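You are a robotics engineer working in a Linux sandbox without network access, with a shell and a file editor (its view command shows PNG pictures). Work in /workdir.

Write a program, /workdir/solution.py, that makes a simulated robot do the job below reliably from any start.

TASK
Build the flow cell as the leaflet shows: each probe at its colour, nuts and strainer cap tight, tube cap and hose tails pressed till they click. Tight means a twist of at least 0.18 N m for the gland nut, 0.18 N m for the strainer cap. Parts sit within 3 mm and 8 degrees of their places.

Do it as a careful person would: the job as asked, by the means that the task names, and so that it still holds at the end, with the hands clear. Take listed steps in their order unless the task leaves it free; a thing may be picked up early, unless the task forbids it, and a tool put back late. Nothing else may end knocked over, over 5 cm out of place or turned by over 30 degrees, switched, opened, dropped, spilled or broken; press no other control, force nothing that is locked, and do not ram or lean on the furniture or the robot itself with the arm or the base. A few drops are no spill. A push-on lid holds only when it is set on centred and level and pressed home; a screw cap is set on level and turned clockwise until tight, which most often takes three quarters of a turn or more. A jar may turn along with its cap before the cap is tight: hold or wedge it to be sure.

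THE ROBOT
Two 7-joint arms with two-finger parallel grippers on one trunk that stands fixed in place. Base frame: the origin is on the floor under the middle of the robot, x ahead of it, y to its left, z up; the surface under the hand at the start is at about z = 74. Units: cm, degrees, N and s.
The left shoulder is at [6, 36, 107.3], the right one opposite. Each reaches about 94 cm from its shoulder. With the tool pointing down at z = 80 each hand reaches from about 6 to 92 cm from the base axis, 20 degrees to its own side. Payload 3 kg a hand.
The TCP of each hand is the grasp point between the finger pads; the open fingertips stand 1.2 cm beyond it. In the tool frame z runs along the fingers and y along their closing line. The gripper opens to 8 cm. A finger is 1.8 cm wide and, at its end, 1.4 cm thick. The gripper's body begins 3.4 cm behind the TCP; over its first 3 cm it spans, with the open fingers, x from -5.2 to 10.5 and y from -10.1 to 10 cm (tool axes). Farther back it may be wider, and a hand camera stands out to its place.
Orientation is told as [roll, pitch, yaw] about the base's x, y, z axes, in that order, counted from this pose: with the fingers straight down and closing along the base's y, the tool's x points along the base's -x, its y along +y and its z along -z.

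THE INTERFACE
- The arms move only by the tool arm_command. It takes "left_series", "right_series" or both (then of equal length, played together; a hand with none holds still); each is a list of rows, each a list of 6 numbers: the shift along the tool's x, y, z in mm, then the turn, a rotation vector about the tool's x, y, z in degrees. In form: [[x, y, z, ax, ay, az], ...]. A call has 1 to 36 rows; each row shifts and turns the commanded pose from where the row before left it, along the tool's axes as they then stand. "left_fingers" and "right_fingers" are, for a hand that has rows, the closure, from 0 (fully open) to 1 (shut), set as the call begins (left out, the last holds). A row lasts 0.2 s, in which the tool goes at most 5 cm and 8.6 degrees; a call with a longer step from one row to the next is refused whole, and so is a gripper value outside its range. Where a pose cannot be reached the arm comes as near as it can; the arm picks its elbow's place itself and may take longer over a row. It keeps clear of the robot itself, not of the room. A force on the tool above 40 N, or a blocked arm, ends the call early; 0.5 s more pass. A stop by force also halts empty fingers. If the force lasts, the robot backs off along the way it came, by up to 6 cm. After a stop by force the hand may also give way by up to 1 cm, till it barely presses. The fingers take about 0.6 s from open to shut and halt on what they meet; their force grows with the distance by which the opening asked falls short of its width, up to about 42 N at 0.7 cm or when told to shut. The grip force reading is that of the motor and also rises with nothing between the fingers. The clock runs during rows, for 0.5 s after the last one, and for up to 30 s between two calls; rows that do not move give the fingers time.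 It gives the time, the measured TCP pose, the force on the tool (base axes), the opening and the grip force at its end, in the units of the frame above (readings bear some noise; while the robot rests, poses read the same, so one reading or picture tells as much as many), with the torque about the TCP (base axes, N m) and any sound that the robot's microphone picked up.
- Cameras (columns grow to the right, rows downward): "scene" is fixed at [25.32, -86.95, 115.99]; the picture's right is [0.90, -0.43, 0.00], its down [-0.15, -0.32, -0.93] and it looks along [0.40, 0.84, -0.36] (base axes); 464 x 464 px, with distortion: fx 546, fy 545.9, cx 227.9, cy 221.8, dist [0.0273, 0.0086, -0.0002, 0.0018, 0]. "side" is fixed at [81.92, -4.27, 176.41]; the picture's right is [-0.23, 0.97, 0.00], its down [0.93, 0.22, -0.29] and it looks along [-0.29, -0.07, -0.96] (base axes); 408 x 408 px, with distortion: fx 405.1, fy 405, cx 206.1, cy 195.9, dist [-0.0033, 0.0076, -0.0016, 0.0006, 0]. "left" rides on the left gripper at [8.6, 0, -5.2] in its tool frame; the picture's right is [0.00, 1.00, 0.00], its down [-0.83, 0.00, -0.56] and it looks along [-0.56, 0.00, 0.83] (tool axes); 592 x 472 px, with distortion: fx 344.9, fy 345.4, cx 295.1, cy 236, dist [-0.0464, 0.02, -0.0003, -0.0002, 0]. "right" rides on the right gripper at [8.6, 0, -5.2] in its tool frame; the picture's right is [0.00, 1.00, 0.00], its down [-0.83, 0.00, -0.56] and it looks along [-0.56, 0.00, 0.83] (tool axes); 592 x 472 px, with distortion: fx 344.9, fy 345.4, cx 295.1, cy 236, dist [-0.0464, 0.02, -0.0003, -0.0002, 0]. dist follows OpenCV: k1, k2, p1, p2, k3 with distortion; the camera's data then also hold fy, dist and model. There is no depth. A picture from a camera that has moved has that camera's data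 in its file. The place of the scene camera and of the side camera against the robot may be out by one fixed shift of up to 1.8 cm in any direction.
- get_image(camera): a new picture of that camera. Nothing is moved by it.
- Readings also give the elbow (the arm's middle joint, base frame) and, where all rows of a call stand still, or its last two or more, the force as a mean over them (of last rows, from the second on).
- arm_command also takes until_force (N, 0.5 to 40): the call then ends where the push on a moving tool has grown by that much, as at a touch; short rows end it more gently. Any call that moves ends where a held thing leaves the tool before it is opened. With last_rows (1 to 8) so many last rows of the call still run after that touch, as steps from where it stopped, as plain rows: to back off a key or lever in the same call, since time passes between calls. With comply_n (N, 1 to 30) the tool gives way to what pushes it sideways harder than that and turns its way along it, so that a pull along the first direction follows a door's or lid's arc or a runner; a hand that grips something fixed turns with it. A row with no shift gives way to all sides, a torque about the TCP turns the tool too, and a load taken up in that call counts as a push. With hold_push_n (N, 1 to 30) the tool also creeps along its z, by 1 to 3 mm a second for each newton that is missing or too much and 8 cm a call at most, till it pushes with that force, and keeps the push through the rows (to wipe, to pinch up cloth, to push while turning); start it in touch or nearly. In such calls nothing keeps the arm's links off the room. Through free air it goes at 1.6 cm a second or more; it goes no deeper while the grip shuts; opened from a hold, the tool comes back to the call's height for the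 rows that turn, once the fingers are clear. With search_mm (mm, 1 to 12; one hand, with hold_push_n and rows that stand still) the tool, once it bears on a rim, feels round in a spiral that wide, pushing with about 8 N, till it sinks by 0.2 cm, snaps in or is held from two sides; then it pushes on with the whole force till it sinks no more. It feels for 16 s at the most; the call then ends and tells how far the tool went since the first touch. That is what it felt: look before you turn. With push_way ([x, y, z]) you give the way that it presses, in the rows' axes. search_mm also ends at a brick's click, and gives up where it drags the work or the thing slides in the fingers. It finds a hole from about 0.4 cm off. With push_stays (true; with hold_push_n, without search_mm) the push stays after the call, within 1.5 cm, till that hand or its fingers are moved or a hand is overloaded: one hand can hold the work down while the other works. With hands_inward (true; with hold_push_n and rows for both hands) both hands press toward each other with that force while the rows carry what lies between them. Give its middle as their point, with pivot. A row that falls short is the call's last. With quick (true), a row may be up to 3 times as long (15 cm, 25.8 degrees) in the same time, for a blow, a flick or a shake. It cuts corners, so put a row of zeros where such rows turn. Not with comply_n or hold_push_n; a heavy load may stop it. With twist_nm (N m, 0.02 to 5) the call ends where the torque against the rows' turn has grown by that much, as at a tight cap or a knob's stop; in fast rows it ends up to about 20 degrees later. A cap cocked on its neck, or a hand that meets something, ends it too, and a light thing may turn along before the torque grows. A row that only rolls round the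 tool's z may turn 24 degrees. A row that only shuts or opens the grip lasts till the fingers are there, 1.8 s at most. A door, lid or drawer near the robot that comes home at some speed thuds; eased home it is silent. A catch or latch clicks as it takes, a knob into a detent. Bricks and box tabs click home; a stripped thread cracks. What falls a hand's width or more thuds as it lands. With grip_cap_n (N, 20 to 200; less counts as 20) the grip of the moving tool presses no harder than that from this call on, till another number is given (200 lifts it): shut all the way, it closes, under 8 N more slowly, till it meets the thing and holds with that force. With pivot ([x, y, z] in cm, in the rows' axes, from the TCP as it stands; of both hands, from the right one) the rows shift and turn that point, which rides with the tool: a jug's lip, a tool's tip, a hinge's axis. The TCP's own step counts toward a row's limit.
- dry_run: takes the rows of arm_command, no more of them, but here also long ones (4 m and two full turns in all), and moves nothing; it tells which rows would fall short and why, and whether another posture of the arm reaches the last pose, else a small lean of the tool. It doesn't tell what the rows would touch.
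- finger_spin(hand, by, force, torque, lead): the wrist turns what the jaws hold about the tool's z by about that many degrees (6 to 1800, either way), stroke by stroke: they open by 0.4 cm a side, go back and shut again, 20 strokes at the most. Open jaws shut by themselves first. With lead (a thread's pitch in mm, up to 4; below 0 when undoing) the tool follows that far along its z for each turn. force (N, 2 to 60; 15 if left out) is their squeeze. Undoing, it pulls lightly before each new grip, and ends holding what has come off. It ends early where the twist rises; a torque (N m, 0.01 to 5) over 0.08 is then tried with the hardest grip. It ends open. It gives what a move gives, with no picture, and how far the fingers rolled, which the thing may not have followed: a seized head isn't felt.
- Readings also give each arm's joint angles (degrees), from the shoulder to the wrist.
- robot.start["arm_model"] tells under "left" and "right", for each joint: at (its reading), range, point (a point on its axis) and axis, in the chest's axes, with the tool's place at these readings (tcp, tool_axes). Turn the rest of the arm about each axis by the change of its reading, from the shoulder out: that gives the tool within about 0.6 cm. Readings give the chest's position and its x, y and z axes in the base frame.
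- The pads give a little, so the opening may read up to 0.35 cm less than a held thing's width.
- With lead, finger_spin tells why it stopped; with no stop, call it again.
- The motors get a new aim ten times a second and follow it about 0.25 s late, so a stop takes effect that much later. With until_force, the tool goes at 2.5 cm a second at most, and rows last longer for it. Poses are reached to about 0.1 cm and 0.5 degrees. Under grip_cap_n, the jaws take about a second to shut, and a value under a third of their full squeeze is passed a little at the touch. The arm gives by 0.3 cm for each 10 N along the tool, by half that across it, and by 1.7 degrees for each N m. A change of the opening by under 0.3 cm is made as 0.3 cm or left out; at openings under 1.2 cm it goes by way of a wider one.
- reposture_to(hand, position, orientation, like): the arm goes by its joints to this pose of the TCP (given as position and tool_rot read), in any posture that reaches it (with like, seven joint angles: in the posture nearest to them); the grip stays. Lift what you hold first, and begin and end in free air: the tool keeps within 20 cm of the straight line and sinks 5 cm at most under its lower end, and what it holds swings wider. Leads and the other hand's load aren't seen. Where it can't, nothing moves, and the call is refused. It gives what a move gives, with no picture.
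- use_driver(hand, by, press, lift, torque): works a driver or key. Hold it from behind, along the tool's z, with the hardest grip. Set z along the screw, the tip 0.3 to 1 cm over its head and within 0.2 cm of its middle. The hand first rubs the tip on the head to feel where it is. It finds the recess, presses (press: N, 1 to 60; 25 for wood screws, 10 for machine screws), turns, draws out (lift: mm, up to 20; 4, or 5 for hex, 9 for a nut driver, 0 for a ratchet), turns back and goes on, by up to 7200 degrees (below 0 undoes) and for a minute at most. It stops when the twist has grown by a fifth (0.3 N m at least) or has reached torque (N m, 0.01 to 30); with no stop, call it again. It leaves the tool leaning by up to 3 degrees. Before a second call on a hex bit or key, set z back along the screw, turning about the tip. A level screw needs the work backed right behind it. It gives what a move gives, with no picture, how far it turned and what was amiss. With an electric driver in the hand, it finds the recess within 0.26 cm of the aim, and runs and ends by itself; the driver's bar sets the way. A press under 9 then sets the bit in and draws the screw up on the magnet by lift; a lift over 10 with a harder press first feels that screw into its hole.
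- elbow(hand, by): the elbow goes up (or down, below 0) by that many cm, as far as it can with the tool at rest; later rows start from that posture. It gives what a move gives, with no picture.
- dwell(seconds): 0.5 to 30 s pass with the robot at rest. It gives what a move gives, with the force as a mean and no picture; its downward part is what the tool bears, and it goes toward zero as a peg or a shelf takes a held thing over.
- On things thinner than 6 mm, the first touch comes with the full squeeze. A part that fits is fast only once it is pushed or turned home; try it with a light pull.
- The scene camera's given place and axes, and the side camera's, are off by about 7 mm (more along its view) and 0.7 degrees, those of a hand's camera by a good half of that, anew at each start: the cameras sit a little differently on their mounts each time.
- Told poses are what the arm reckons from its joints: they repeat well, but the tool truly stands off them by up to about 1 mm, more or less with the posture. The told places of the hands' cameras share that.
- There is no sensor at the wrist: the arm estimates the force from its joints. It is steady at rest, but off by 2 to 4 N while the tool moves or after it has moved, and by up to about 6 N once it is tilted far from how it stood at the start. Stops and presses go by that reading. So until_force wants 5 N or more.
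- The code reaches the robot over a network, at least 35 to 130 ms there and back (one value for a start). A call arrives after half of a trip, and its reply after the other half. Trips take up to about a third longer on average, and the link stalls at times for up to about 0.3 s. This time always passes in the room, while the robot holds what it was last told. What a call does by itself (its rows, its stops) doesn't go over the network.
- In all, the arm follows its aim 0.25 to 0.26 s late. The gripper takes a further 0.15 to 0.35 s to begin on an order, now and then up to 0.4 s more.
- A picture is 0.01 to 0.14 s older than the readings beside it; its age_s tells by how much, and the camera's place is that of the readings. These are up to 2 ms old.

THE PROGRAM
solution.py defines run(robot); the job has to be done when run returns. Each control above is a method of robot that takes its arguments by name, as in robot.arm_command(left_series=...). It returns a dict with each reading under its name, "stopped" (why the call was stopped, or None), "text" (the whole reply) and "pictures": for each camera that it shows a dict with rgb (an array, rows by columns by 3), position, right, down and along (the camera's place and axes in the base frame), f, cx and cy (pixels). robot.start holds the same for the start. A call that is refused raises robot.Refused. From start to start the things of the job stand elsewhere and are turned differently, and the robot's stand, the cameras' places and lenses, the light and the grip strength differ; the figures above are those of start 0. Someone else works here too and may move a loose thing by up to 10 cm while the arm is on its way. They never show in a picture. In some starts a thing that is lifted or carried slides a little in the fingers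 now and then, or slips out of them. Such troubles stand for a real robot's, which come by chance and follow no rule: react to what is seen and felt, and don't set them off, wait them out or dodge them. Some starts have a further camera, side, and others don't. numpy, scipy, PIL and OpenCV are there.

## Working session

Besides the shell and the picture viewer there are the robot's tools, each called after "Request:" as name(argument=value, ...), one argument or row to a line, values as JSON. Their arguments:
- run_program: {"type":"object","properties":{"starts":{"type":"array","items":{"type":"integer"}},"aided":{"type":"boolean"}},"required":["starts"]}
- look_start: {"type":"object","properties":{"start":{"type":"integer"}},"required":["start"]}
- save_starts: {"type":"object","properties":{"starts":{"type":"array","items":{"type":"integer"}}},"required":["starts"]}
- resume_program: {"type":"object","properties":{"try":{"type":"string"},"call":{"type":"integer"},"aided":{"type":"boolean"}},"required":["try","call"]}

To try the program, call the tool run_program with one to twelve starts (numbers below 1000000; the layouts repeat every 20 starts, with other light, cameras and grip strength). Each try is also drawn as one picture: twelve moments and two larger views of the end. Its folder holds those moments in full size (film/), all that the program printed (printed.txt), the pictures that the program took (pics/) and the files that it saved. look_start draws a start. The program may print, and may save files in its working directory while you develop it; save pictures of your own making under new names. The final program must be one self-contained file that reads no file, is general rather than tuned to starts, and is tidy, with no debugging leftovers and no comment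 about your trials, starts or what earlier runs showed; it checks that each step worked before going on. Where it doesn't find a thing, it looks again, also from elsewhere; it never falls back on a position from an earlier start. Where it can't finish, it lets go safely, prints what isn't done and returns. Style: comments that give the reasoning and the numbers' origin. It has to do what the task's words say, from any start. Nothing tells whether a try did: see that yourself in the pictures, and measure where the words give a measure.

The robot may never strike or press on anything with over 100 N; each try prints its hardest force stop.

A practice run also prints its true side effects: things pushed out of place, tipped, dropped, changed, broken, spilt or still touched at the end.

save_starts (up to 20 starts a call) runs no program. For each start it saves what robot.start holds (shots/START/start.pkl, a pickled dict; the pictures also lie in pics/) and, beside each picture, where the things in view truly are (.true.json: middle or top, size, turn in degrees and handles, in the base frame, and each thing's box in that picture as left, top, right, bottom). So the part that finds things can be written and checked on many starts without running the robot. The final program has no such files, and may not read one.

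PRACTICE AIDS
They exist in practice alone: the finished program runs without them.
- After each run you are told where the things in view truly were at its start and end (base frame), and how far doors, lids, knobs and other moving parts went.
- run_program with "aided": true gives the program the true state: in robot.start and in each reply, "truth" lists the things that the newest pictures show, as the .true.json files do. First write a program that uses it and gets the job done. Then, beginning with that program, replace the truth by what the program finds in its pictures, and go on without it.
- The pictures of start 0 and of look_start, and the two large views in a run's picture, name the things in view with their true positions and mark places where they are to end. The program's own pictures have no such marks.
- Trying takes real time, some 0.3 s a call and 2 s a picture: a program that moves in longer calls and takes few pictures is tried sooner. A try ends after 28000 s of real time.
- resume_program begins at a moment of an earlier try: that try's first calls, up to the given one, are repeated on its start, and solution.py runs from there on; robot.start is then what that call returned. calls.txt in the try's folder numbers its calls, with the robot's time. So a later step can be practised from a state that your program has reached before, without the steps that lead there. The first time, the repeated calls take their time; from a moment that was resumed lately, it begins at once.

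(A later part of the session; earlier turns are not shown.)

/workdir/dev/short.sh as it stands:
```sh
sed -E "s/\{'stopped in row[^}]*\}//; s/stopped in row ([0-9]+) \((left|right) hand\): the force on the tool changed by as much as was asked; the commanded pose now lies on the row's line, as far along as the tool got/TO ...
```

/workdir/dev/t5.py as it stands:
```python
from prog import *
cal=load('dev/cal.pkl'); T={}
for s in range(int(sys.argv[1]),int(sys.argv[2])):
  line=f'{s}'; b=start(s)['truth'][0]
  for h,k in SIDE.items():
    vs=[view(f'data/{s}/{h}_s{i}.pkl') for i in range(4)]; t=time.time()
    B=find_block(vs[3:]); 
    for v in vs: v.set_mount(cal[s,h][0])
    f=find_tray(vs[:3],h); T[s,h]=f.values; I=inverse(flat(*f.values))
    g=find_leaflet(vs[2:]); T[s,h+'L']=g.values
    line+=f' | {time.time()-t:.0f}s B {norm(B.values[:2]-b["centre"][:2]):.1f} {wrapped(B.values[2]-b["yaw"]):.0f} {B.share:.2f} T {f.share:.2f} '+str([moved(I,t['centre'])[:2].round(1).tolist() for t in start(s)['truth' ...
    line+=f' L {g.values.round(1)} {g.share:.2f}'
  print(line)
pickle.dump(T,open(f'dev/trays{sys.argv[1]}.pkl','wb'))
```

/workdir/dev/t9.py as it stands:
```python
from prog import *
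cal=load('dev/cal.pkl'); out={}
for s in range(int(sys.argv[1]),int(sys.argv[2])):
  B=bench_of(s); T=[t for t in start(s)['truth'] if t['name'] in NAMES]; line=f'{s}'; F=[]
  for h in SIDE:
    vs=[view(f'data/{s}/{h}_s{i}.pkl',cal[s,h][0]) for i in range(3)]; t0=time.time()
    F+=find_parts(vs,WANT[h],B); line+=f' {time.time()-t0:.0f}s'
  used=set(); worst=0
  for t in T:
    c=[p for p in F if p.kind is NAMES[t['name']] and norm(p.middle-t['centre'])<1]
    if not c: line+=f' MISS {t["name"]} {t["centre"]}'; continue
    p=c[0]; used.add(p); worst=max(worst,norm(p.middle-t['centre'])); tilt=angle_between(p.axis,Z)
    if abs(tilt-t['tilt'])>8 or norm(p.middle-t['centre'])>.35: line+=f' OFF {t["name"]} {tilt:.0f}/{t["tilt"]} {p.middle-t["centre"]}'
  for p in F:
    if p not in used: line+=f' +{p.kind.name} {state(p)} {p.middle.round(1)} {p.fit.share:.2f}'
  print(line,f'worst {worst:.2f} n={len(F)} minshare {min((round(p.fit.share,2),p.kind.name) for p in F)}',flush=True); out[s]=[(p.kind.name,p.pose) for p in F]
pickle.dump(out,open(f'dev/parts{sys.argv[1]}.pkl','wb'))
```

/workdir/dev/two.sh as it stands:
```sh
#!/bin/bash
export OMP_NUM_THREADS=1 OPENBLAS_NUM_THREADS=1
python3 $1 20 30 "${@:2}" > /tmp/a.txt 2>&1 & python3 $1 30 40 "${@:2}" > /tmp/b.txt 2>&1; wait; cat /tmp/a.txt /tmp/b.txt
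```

View /tmp/lay.png

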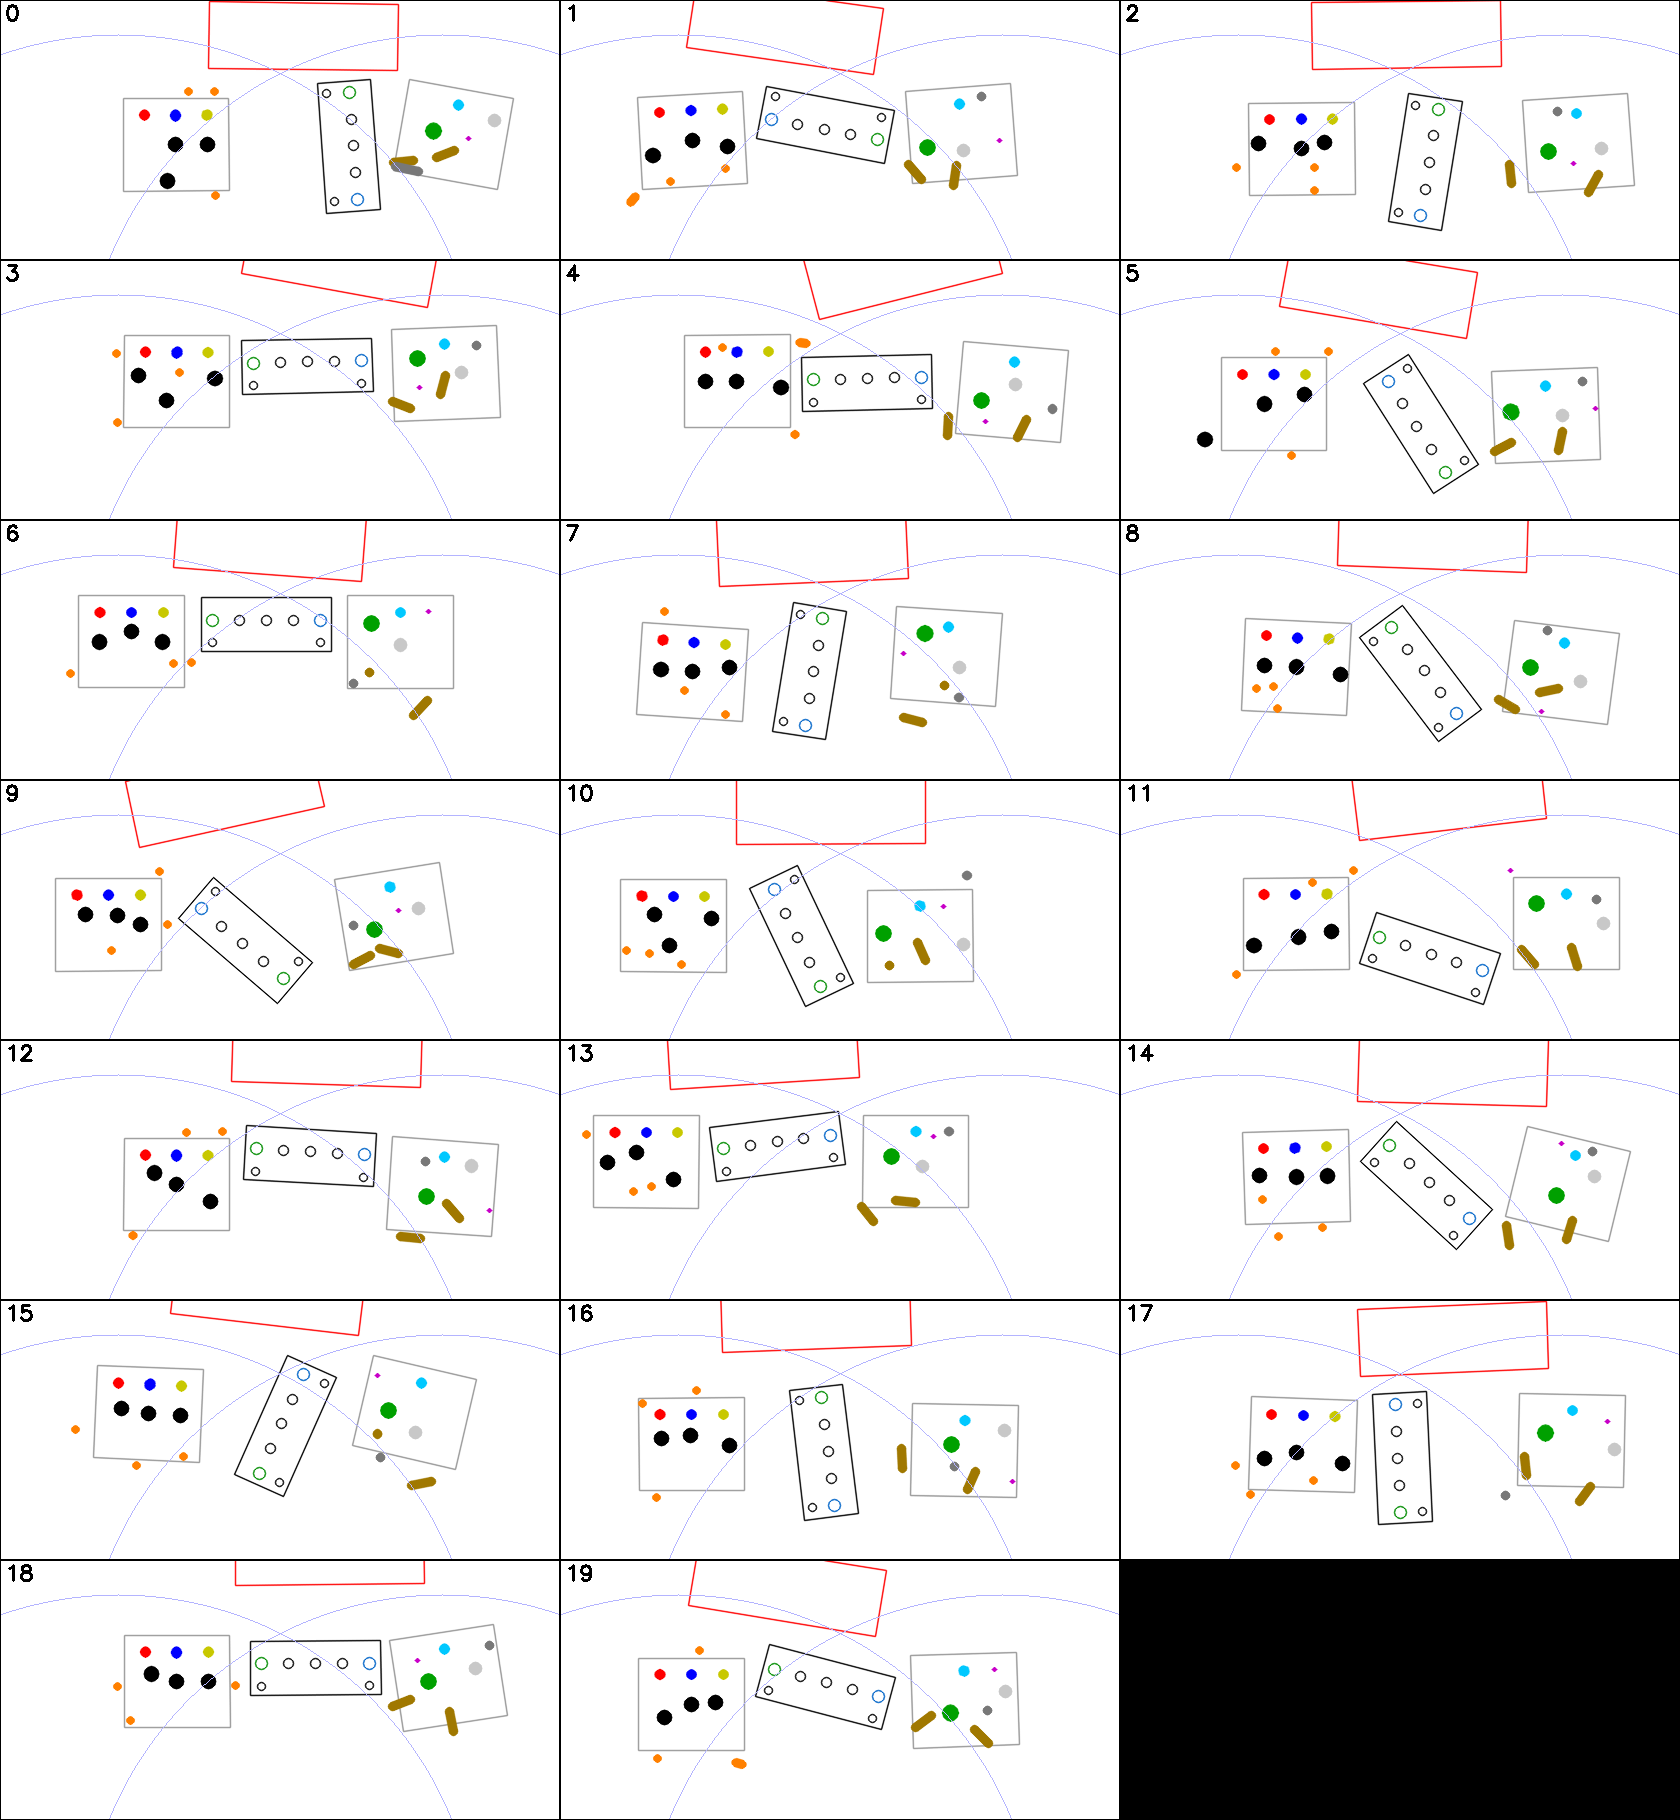

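```bash
cd /workdir && (dev/two.sh dev/t5.py > /tmp/t5.txt; dev/two.sh dev/t9.py > /tmp/t9.txt) > /dev/null 2>&1 &
cd /workdir; for r in 008_start41 008_start44 007_start55 007_start43; do echo == $r; cut -c1-175 runs/$r/printed.txt | sed -e 's/stopped in row/S/' | head -48; done
```

```text
== 008_start41
calib left [65.93  3.2   1.38  0.21 -0.14  0.79  0.01 -0.01  0.  ]
grip seal      t22 [-0.15 -0.06 -0.05] [-0.2, 0.0, 0.0] F [-0.3, 1.1, -0.5] T [-0.32, 0.03, 0.02] gap 1.67 18.6  
  down         t33 [-0.11  0.01 -0.09] [-0.2, 0.0, 0.0] F [0.6, 0.4, 0.8] T [-0.11, 0.2, 0.2] gap 1.65 18.1 S 6 (left hand): the force on the tool changed by as m
  search       t36 [-0.36  0.03 -0.64] [0.0, 0.0, 0.5] F [1.0, 0.3, 0.9] T [-0.2, 0.15, 0.17] gap 1.65 18.6 S 3 (left hand): it sank and bears again, or is held f
  truth [('probe seal', [66.1, 9.3, 79.9], 0)]
   resync [ 0.02 -0.13 -0.09]
grip probe     t46 [ 0.03  0.05 -0.04] [0.0, 0.0, -40.0] F [1.5, 0.7, 0.8] T [-0.22, 0.2, -0.05] gap 1.5 37.6  
  down         t59 [-0.05  0.07 -4.24] [-0.1, -0.1, 0.0] F [-0.6, -0.2, 1.5] T [-0.03, -0.04, 0.03] gap 1.5 37.7 S 33 (left hand): the force on the tool changed b
  truth [('probe seal', [66.1, 9.3, 79.9], 0), ('conductivity probe', [66.1, 9.3, 80.9], 0)]
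   resync [-0.03  0.14  0.02]
grip nut       t67 [ 0.04 -0.02  0.03] [-0.1, -0.2, 0.0] F [0.4, 0.8, 1.1] T [-0.15, 0.1, 0.07] gap 3.08 38.0  
  down         t81 [-0.04 -0.02 -5.76] [0.1, 0.0, 0.1] F [0.9, 1.1, 0.7] T [-0.21, -0.03, 0.07] gap 3.08 38.0 S 33 (left hand): the force on the tool changed by a
 grip          t86 [-0.04 -0.06  0.04] [0.1, -0.4, 95.2] F [-2.6, -2.1, 0.0] T [-0.1, 0.19, -0.08] gap 3.09 38.2  
 turn 242      t89 [ 0.01  0.   -0.05] [-0.2, 0.2, -174.8] F [-0.4, -0.6, 4.0] T [-0.11, 0.17, -0.13] gap 3.09 37.7  
 grip          t96 [-0.04 -0.07 -0.1 ] [0.1, 0.2, 99.9] F [0.1, 0.2, 0.6] T [-0.12, -0.08, -0.15] gap 3.11 38.0  
 turn 482      t101 [-0.    0.03 -0.21] [0.0, 0.1, -170.1] F [2.1, 3.7, -0.2] T [-0.12, 0.13, 0.0] gap 3.11 38.0  
 grip          t108 [-0.03 -0.05 -0.2 ] [0.3, 0.0, 95.1] F [-3.0, 0.8, 0.1] T [-0.17, 0.04, 0.02] gap 3.09 38.6  
 turn 723      t111 [-0.03  0.   -0.33] [0.0, 0.0, -174.9] F [-1.5, 0.9, 0.7] T [-0.51, -0.26, -0.17] gap 3.09 38.7  
 grip          t117 [-0.04 -0.04 -0.3 ] [0.4, -0.3, 100.1] F [-3.9, -0.7, 0.3] T [0.09, -0.09, -0.06] gap 3.11 37.5  
 turn 964      t121 [-0.05  0.   -0.39] [-0.2, -0.4, -170.2] F [-2.1, -1.1, 0.1] T [-0.06, -0.05, 0.06] gap 3.09 38.2  
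 grip          t127 [-0.05  0.03 -0.27] [-0.2, 0.1, 94.9] F [-0.2, 1.5, -0.3] T [-0.43, 0.06, -0.03] gap 3.08 38.0  
 turn 991      t128 [-0.07 -0.01 -0.27] [-0.2, -0.1, 63.5] F [0.6, 0.2, -0.6] T [-0.31, 0.39, 0.09] gap 3.04 38.3 S 3 (left hand): the torque grew by the amount a
 held          t130 [-0.07 -0.01 -0.28] [-0.2, 0.0, 63.5] F [0.4, -1.0, -0.6] T [-0.39, 0.0, 0.02] gap 3.03 38.2  
 freed         t132 [-0.03  0.05 -0.26] [-0.2, 0.0, 63.5] F [0.2, 0.8, 0.1] T [-0.41, 0.12, -0.07] gap 4.33 0.1  
 regrip        t136 [-0.06  0.02 -0.28] [-0.1, 0.5, 133.0] F [-0.8, 0.2, 0.8] T [0.16, -0.14, -0.22] gap 3.08 37.9  
-0.05   0.38   0.2   0.4   0.12   0.26   0.06   -0.13   0.3   0.25   0.24   0.12   0.14   0.06   0.25   0.39   0.57   0.41   0.25   0.01   0.07   0.11   0.14   0.28   0.09   0
== 008_start44
calib right [66.24 -5.8  -1.54  0.06 -0.32 -0.09 -0.    0.01 -0.01]
   resync [-0.14 -0.03 -0.02]
grip screen    t23 [ 0.05 -0.02  0.  ] [0.0, 0.1, -0.3] F [-0.1, -1.5, -0.6] T [0.03, -0.05, 0.1] gap 1.73 19.4  
  down         t37 [ 0.17 -0.02 -3.78] [0.0, -0.1, -0.2] F [-0.3, 0.0, 0.1] T [-0.07, 0.0, 0.19] gap 1.73 19.3 S 30 (right hand): the force on the tool changed by
   resync [-0.13  0.08 -0.01]
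  truth [('strainer screen', [66.9, 6.1, 78.5], 0)]
   resync [ 0.16 -0.04  0.07]
grip cap       t46 [ 0.01 -0.02 -0.02] [-0.1, -0.1, -0.1] F [0.5, -0.6, -0.7] T [-0.01, 0.11, 0.15] gap 3.31 32.3  
  down         t58 [-0.01 -0.08 -2.23] [0.0, -0.1, 0.3] F [0.9, -1.0, -1.4] T [0.03, -0.13, 0.19] gap 3.31 31.6 S 21 (right hand): the force on the tool changed b
 grip          t65 [ 0.06 -0.08 -0.02] [0.2, 0.1, -114.9] F [3.9, 1.2, -0.7] T [-0.12, -0.19, 0.03] gap 3.31 32.5  
 turn 251      t68 [ 0.03 -0.06 -0.08] [0.1, 0.0, -24.8] F [0.8, -2.0, -0.3] T [0.1, -0.05, -0.02] gap 3.31 31.7  
 grip          t74 [ 0.07 -0.05 -0.17] [0.2, -0.2, -119.9] F [2.8, -3.4, -0.2] T [0.03, -0.03, 0.15] gap 3.31 32.3  
 turn 502      t78 [ 0.   -0.04 -0.26] [0.1, -0.3, -30.4] F [2.6, -4.6, 0.3] T [0.08, 0.07, 0.09] gap 3.31 32.4  
 grip          t84 [ 0.03 -0.06 -0.09] [-0.2, 0.3, -114.8] F [2.1, -1.0, -0.4] T [-0.07, -0.06, 0.16] gap 3.31 31.5  
 turn 753      t87 [ 0.01 -0.03 -0.19] [0.1, 0.0, -24.8] F [2.1, -2.2, 0.4] T [0.07, 0.02, 0.07] gap 3.31 32.3  
 grip          t94 [ 0.07 -0.02 -0.13] [0.1, 0.0, -119.9] F [1.2, -1.2, 0.2] T [-0.01, 0.17, 0.07] gap 3.31 31.2  
 turn 1003     t97 [-0.03 -0.04 -0.21] [0.1, 0.0, -29.9] F [1.1, -1.3, -0.3] T [0.19, 0.04, -0.03] gap 3.31 31.4  
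 grip          t104 [ 0.05 -0.01 -0.11] [0.1, 0.0, -114.7] F [0.3, -1.5, 0.3] T [0.09, 0.12, 0.1] gap 3.28 32.3  
 turn 1026     t105 [ 0.04 -0.06 -0.12] [0.0, -0.5, -139.4] F [-2.1, -3.0, -0.3] T [-0.21, -0.07, 0.16] gap 3.28 32.2 S 3 (right hand): the torque grew by the amo
 held          t106 [ 0.04 -0.06 -0.12] [0.0, -0.5, -139.3] F [-2.8, -3.6, 0.6] T [-0.13, 0.08, 0.04] gap 3.28 31.7  
 freed         t108 [ 0.12 -0.01 -0.12] [0.0, -0.5, -138.8] F [0.4, -0.6, -0.8] T [-0.08, -0.14, 0.02] gap 4.28 0.1  
 regrip        t112 [ 0.03 -0.03 -0.13] [-0.4, -0.2, -88.2] F [-2.8, -0.2, 0.1] T [-0.17, -0.11, -0.09] gap 3.31 31.9  
0.03   0.34   0.26   0.19   0.22   0.69    open          t121 [ 0.07 -0.03 -0.13] [-0.2, 0.0, -118.0] F [1.4, -0.4, -1.1] T [-0.07, 0.07, 0.16] gap 4.28 0.0  
== 007_start55
calib right [65.59 -1.42 -0.42  0.22  0.1   0.37  0.   -0.    0.  ]
   resync [-0.38 -0.81  0.18]
grip tail      t21 [ 0.03 -0.14 -0.04] [0.1, -1.0, 0.0] F [-0.7, -1.5, 1.8] T [0.36, -0.12, 0.02] gap 0.83 29.9  
  down         t30 [ 0.2  -0.04 -1.13] [-0.1, -0.2, -0.2] F [-0.8, -0.5, 2.9] T [0.17, -0.03, 0.09] gap 0.82 29.7 S 11 (right hand): the force on the tool changed
  push         t31 [ 0.21 -0.04 -1.13] [-0.1, -0.2, -0.2] F [-1.0, -0.7, 4.8] T [0.15, -0.05, 0.09] gap 0.82 29.4  
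  push         t32 [ 0.21 -0.03 -1.14] [-0.1, -0.2, -0.2] F [-1.7, -1.2, 6.9] T [0.17, -0.02, 0.07] gap 0.82 30.3  
  push         t33 [ 0.21 -0.03 -1.14] [-0.1, -0.2, -0.2] F [-2.6, -1.8, 9.2] T [0.12, 0.01, 0.07] gap 0.82 30.2  
  push         t34 [ 0.22 -0.03 -1.15] [-0.1, -0.2, -0.2] F [-3.6, -2.9, 13.4] T [0.15, 0.05, 0.17] gap 0.82 30.4  
  push         t35 [ 0.22 -0.03 -1.16] [0.0, -0.3, -0.2] F [-3.1, -2.0, 15.1] T [0.18, 0.05, 0.18] gap 0.82 30.7  
  push         t36 [ 0.22 -0.03 -1.17] [0.0, -0.3, -0.2] F [-3.5, -2.4, 16.8] T [0.16, 0.06, 0.17] gap 0.82 29.7  
  push         t37 [ 0.17 -0.07 -1.29] [0.0, -0.3, -0.2] F [-6.8, -4.7, 18.3] T [0.19, -0.04, 0.11] gap 0.83 29.7  {'heard': 'snap'}
  back         t38 [ 0.17 -0.08 -1.29] [0.0, -0.3, -0.2] F [-4.2, -2.6, 11.5] T [0.21, -0.07, 0.11] gap 0.82 29.8  
  back         t39 [ 0.17 -0.08 -1.29] [0.0, -0.3, -0.2] F [-2.0, -0.8, 5.1] T [0.23, -0.12, 0.11] gap 0.82 29.9  
  truth [('hose tail', [53.0, -0.1, 78.2], 0)]
axes [[-0.   -0.71 -0.71]
 [-1.    0.    0.  ]
 [ 0.    0.71 -0.71]] [[-0.    0.71 -0.71]
 [ 1.    0.   -0.  ]
 [ 0.   -0.71 -0.71]]
ho right       t51 [-0.08 -0.   -0.05] [0.4, -44.7, 89.5] F [-0.3, 1.6, 1.9] T [0.03, 0.22, -0.11] gap 1.73 0.1  
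[140.9, -24.7, -105.0, 132.5, 41.7, 21.7, -97.0]
ho left 14     t56 [ 0.03 -0.07 -0.02] [-0.2, -45.0, -89.7] F [-1.5, 2.2, -0.2] T [-0.19, -0.12, 0.12] gap 3.01 0.2  
[-0.07 -0.07 -0.1 ] [-0.7, 2.2, 0.9] [48.9, -9.3, -28.2, 134.0, 52.4, 49.7, -103.2]
ho left 8      t58 [ 0.04  0.02 -0.04] [-0.2, -45.0, -89.7] F [-2.4, 3.2, -0.1] T [-0.25, -0.22, 0.26] gap 3.01 0.1  
[-0.07 -0.04 -0.1 ] [-1.1, 1.7, 0.3] [51.4, -2.1, -26.0, 132.8, 61.3, 45.6, -108.3]
ho left 5      t59 [ 0.08 -0.06 -0.11] [-0.2, -45.0, -89.6] F [-1.5, 3.1, 0.3] T [-0.15, 0.0, 0.21] gap 3.01 0.1  
[-0.07 -0.05 -0.1 ] [-1.0, 1.7, 0.4] [52.4, 2.0, -24.6, 131.4, 66.0, 44.1, -110.8]
ho left 3.5    t60 [ 0.06 -0.   -0.05] [-0.2, -45.0, -89.7] F [-1.2, 3.3, -1.1] T [-0.36, -0.08, 0.18] gap 3.01 0.1  
[-0.07 -0.05 -0.1 ] [-1.4, 1.7, 0.2] [52.7, 3.9, -23.8, 130.7, 68.2, 43.4, -112.0]
ho left 2.8    t62 [ 0.05 -0.06 -0.03] [-0.2, -45.0, -89.7] F [-0.7, 3.7, 0.2] T [-0.3, -0.03, 0.15] gap 3.01 0.1  
[-0.08 -0.04 -0.1 ] [-1.1, 1.8, 0.1] [52.8, 4.9, -23.4, 130.3, 69.2, 43.1, -112.5]
ho left 2.2    t63 [ 0.03 -0.02 -0.07] [-0.2, -45.0, -89.7] F [-1.3, 4.6, 0.8] T [-0.22, 0.0, 0.14] gap 3.01 0.2  
[-0.07 -0.08 -0.11] [-1.3, 1.1, -0.1] [52.9, 5.7, -23.1, 129.9, 70.1, 42.8, -113.0]
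ff right       t69 [ 0.    0.04 -0.04] [11.1, -89.7, 78.6] F [-1.0, 1.5, 0.5] T [-0.02, 0.35, -0.44] gap 1.73 0.1  
[126.4, -81.0, -96.2, 134.3, 48.6, 14.1, -137.3]
ff left 8      t71 [ 0.03 -0.06 -0.04] [28.5, -89.7, -118.5] F [-2.5, 6.4, 2.0] T [0.24, 0.17, 0.45] gap 3.01 0.0  
[ 0.01  0.03 -0.04] [42.7, 18.9, -33.7, 135.4, 104.1, 93.7, -150.1]
ff left 5      t72 [-0.01 -0.04 -0.03] [30.4, -89.8, -120.4] F [-2.7, 3.7, 0.9] T [0.09, 0.07, 0.47] gap 3.01 0.0  
[ 0.    0.04 -0.04] [44.3, 19.3, -31.3, 134.3, 107.3, 91.2, -149.7]
ff left 3      t73 [ 0.07 -0.06 -0.05] [25.6, -89.8, -115.6] F [-3.2, 5.9, 1.6] T [0.15, 0.24, 0.54] gap 3.01 0.0  
[ 0.    0.03 -0.04] [45.3, 19.9, -29.8, 133.2, 109.4, 89.6, -149.3]
== 007_start43
calib left [70.03 -5.9  -1.54 -0.15  0.23  0.44 -0.    0.   -0.  ]
   resync [-4.53  5.58  0.11]
grip seal      t25 [ 0.58 -0.08  1.88] [0.2, -7.9, 0.2] F [-2.0, 1.3, 32.2] T [0.4, -1.15, -0.18] gap 0.0 14.9  
  down         t33 [-0.02 -0.01 -0.71] [0.2, 0.0, 0.0] F [-0.6, -0.6, 1.9] T [0.19, 0.06, 0.02] gap 0.0 14.5  
   resync [ 0.02 -0.03 -0.24]
  truth []
grip probe     t42 [0.06 0.01 0.1 ] [0.0, 0.2, -60.1] F [0.2, -0.7, 0.3] T [0.2, 0.09, -0.1] gap 1.48 37.5  
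  down         t55 [ 0.08  0.05 -4.58] [0.1, 0.0, -0.4] F [-0.3, -0.7, 0.8] T [0.44, 0.06, 0.01] gap 1.48 36.8  
  truth [('conductivity probe', [70.8, 0.0, 80.2], 0)]
grip nut       t64 [0.08 0.05 0.08] [0.1, 0.0, -0.1] F [-0.1, 2.1, -0.4] T [-0.22, 0.0, -0.07] gap 3.04 37.0  
  down         t74 [ 0.09  0.01 -2.21] [-0.1, 0.1, -0.1] F [1.5, 0.2, 0.7] T [0.21, 0.11, -0.13] gap 0.0 28.6 S 17 (left hand): the force on the tool changed by a
 grip          t79 [ 0.01 -0.   -0.02] [0.0, 0.0, 75.0] F [0.7, 1.5, 0.0] T [0.05, 0.18, -0.21] gap 1.48 36.5  
 turn 146      t82 [-0.04 -0.05 -0.04] [0.3, 0.4, -84.8] F [0.5, -1.0, 1.4] T [0.35, -0.03, -0.18] gap 1.48 37.0 S 8 (left hand): the torque grew by the amount as
 regrip        t86 [-0.   -0.02 -0.03] [0.0, -0.4, 35.1] F [-0.3, 1.1, 0.9] T [0.09, -0.07, -0.3] gap 1.51 37.4  
    60.7 31.8 -0.24 [-0.4, 1.2, -0.8] None None
    58.3 29.1 -0.04 [1.2, 0.3, -0.6] None None
    55.3 25.9 -0.08 [0.6, -0.2, 1.5] None None
    52.9 23.2 -0.15 [0.2, -0.3, 1.9] None None
    50.0 20.1 -0.25 [0.9, -0.2, 0.0] None None
    47.3 17.1 -0.11 [0.7, -1.2, 0.0] None None
    44.4 13.9 -0.18 [0.3, 0.8, 0.7] None None
    41.6 10.9 -0.02 [-0.1, 0.8, 1.0] None None
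    39.2 8.1 -0.14 [-0.2, 1.0, 1.2] None None
    36.3 5.0 -0.1 [0.0, 0.0, 0.9] None None
    33.4 1.8 -0.13 [-0.4, 0.5, -1.1] None None
    30.9 -1.0 -0.13 [0.6, 1.0, 0.7] None None
 open          t100 [-0.01 -0.08 -0.04] [0.5, -0.3, -1.0] F [0.4, 0.9, 0.7] T [0.18, 0.12, -0.13] gap 4.29 0.0  
```

```bash
cd /workdir && ls runs/006_start2 | tr '\n' ' '; echo; cat dev/e5.py | cut -c1-220; grep -h -o "stopped[^{]*" runs/*/printed.txt | sed -e 's/row [0-9]*/row N/; s/(left hand)//; s/(right hand)//' | cut -c1-200 | sort | uniq -c | sort -rn | head -20; head -20 runs/007_start46/calls.txt | cut -c1-200
```

```text
acidity_done.pkl acidity_hover.pkl acidity_pre.pkl calls.txt cap_done.pkl cap_hover.pkl cap_pre.pkl conductivity_done.pkl conductivity_hover.pkl conductivity_pre.pkl end.pkl film film.png float_done.pkl float_hover.pkl float_pre.pkl left_c0.pkl left_c1.pkl left_c2.pkl left_c3.pkl left_cal.pk lid_done.pkl lid_hover.pkl lid_pre.pkl nut0_done.pkl nut0_hover.pkl nut0_pre.pkl nut1_done.pkl nut1_hover.pkl nut1_pre.pkl nut2_done.pkl nut2_hover.pkl nut2_pre.pkl oxygen_done.pkl oxygen_hover.pkl oxygen_pre.pkl pics printed.txt right_c0.pkl right_c1.pkl right_c2.pkl right_c3.pkl right_cal.pk screen_done.pkl screen_hover.pkl screen_pre.pkl seal0_done.pkl seal0_hover.pkl seal0_pre.pkl seal1_done.pkl seal1_hover.pkl seal1_pre.pkl seal2_done.pkl seal2_hover.pkl seal2_pre.pkl solution.py tube_done.pkl tube_hover.pkl tube_pre.pkl 
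def run(robot):
    b=Bot(robot); T=robot.start['truth']; blk=[t for t in T if t['name']=='flow cell block'][0]
    L,R=Arm(b,'left'),Arm(b,'right'); V=rot_of([0,0,0]); park={'left':[42,48,100],'right':[42,-48,100]}
    def things(n): return [t for t in T if t['name']==n and t['tilt']<5]
    def best_yaw(t):
        c=np.array(t['centre'][:2]); best=None
        for y in range(-80,81,20):
            e=np.array([-np.sin(np.radians(y)),np.cos(np.radians(y))])
            cl=min(min(np.linalg.norm(c+k*e*(t['size'][0]/2+1.3)-np.array(o['centre'][:2])) for k in(-1,1))-o['size'][0]/2 for o in T if o is not t and o is not blk)
            sc=min(cl,2.2)-abs(y)/300
            if best is None or sc>best[0]: best=(sc,y)
        return best[1]
    def pick(a,t,s,w,name,cap=200):
        c=t['centre']; p=np.array([c[0],c[1],t['foot_top_z'][0]+s]); Rr=rot_of([0,0,best_yaw(t)])
        a.go([p[0],p[1],92],Rr,gap=w+1.4); a.resync(); a.go(p+[0,0,4],still=1); b.pic(a.h,name+'_pre'); a.go(p,step=1.5,still=1); a.rep('at '+name,p)
        a.go(p,gap=0,grip_cap_n=cap); a.rep('  grip',p); a.go([p[0],p[1],92],step=2.5); a.rep('  lifted',p); T.remove(t)
    def insert(a,q,s,name,deep,Rr=V,force=8):
        p=q+[0,0,s]; a.go([p[0],p[1],max(92,p[2]+2)],Rr); a.go(p+[0,0,1.5],step=3,still=1); b.pic(a.h,name+'_hover'); a.rep('hover '+name,p)
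        a.go(p+[0,0,0.3],step=.6); a.go(p-[0,0,deep],step=max(.15,(deep+.3)/35),until_force=force); a.rep('  down',p)
        if a.at[2]>p[2]-min(deep-.1,0.3):
            a.call([[0]*6]*3,hold_push_n=10,search_mm=3); a.sync(); a.rep('  search',p)
        return p
    def release(a,w,name):
        a.go(a.p,gap=w+1.0); a.go([a.p[0],a.p[1],max(a.p[2]+5,88)],step=2.5); a.resync(); b.pic(a.h,name+'_done')
        print('  truth',[(t['name'],t['centre'],t['tilt']) for t in b.last.get('truth',[]) if np.linalg.norm(np.array(t['centre'][:2])-a.p[:2])<2.5 and t['name']!='flow cell block'])
    R.go(park['right'],V); calibrate(b,L,blk)
    for i,t in enumerate(things('probe seal')):
        pick(L,t,1.9,1.7,f'seal{i}',20); q=L.port(6*i-6,1,79.8); insert(L,q,1.9,f'seal{i}',0.6); release(L,1.7,f'seal{i}')
        L.go(q+[0,0,3.2],gap=0,grip_cap_n=20); L.go(q+[0,0,1.2],step=.15,until_force=10); L.rep('  press',q+[0,0,1.2]); L.go([q[0],q[1],90]); L.resync()
    for i,n in enumerate(['acidity','oxygen','conductivity']):
        pick(L,things(n+' probe')[0],7.0,1.5,n); q=L.port(6*i-6,1,80.4); p=insert(L,q,7,n,4.6)
        L.go(L.p-[0,0,1.5],step=.1,until_force=15); L.rep('  press',p); release(L,1.5,n)
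    for i,t in enumerate(things('gland nut')):
        pick(L,t,3.1,3.2,f'nut{i}'); q=L.port(6*i-6,1,85.1); p=insert(L,q,3.1,f'nut{i}',6.5)
        if i<2:
            for k in range(2):
                b.last=robot.finger_spin(hand='left',by=720,force=20,torque=0.25,lead=1.5); L.sync(); L.rep('  spin',p)
        else:
            for k in range(5):
                L.go(L.p,gap=0); L.call([[0,0,0,0,0,12]]*12,hold_push_n=4,twist_nm=0.4); L.sync(); L.rep('  turn',p)
                if k<4: L.go(L.p,gap=4.2); L.go(L.p,V); L.resync()
        release(L,3.2,f'nut{i}')
    L.go([L.p[0],L.p[1],96],V); L.go(park['left'],V); calibrate(b,R,blk)
    pick(R,things('strainer screen')[0],5.6,1.8,'screen',20); insert(R,R.port(-12,1,79.6),5.6,'screen',4.2); release(R,1.8,'screen')
    pick(R,things('strainer cap')[0],3.7,3.4,'cap'); p=insert(R,R.port(-12,1,81.2),3.7,'cap',2.8)
    for k in range(2):
        b.last=robot.finger_spin(hand='right',by=720,force=20,torque=0.25,lead=1.5); R.sync(); R.rep('  spin',p)
    release(R,3.4,'cap')
    pick(R,things('sight tube')[0],8.5,2,'tube'); p=insert(R,R.port(12,1,78.8),8.5,'tube',3.5); R.go(R.p-[0,0,1.5],step=.1,until_force=15); R.rep('  press',p); top=R.at[2]+1.1+.5; release(R,2,'tube')
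    pick(R,things('meter float')[0],2.1,1.1,'float',20); insert(R,R.port(12,1,top),2.1,'float',0.6); release(R,1.1,'float')
    pick(R,things('tube cap')[0],1.55,2.7,'lid'); p=insert(R,R.port(12,1,top),1.55,'lid',1.6); R.go(R.p-[0,0,2],step=.1,until_force=30); R.rep('  press',p); release(R,2.7,'lid')
    R.go(*aim(R.port(0,0,80),28,-10,0)); b.pic('right','end')
     63 stopped in row N : the force on the tool changed by as much as was asked; the commanded pose now lies on the row's line, as far along as the tool got 
     63 stopped in row N ': "the force on the tool changed by as much as was asked; the commanded pose now lies on the row's line, as far along as the tool got"}
      9 stopped in row N : it sank and bears again, or is held from two sides; the commanded pose is now the measured one 
      9 stopped in row N ': 'it sank and bears again, or is held from two sides; the commanded pose is now the measured one'}
      8 stopped in row N : the torque grew by the amount asked; the commanded pose is now the measured one 
      8 stopped in row N ': 'the torque grew by the amount asked; the commanded pose is now the measured one'}
      3 stopped in row N : the force on the tool passed its limit at 40 N (the readings are from after the stop); the commanded pose is now the measured one 
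      3 stopped in row N ': 'the force on the tool passed its limit at 40 N (the readings are from after the stop); the commanded pose is now the measured one'}
      2 stopped in row N : the force on the tool changed by as muc 
      2 stopped in row N : the force on the tool changed by as mu 
      1 stopped', 'text', 'time_s', 'left_position', 'left_tool_rot', 'left_ft_force', 'left_ft_torque', 'left_finger_gap', 'left_finger_force', 'left_joint angles', 'left_elbow', 'right_position', 'right_too
      1 stopped', 'text', 'taken', 'pictures']
      1 stopped', 'text', 'left hand would fall short', 'pictures']
      1 stopped in row N : the torque grew by the amount asked; the 
      1 stopped in row N : the torque grew by the amount asked; th 
      1 stopped in row N : the force on the tool changed by as much 
      1 stopped in row N : it sank and bears again, or is held from 
1 2.2 s arm_command
2 4.4 s arm_command
3 4.5 s get_image
4 6.9 s arm_command
5 7.0 s get_image
6 9.3 s arm_command
7 9.6 s get_image
8 13.6 s arm_command
9 13.7 s get_image
10 19.0 s arm_command
11 20.2 s arm_command
12 21.5 s arm_command
13 22.7 s arm_command
14 24.5 s arm_command
15 25.8 s arm_command
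16 27.4 s arm_command
17 27.5 s get_image
18 28.7 s arm_command
19 31.0 s arm_command
20 31.2 s get_image
```

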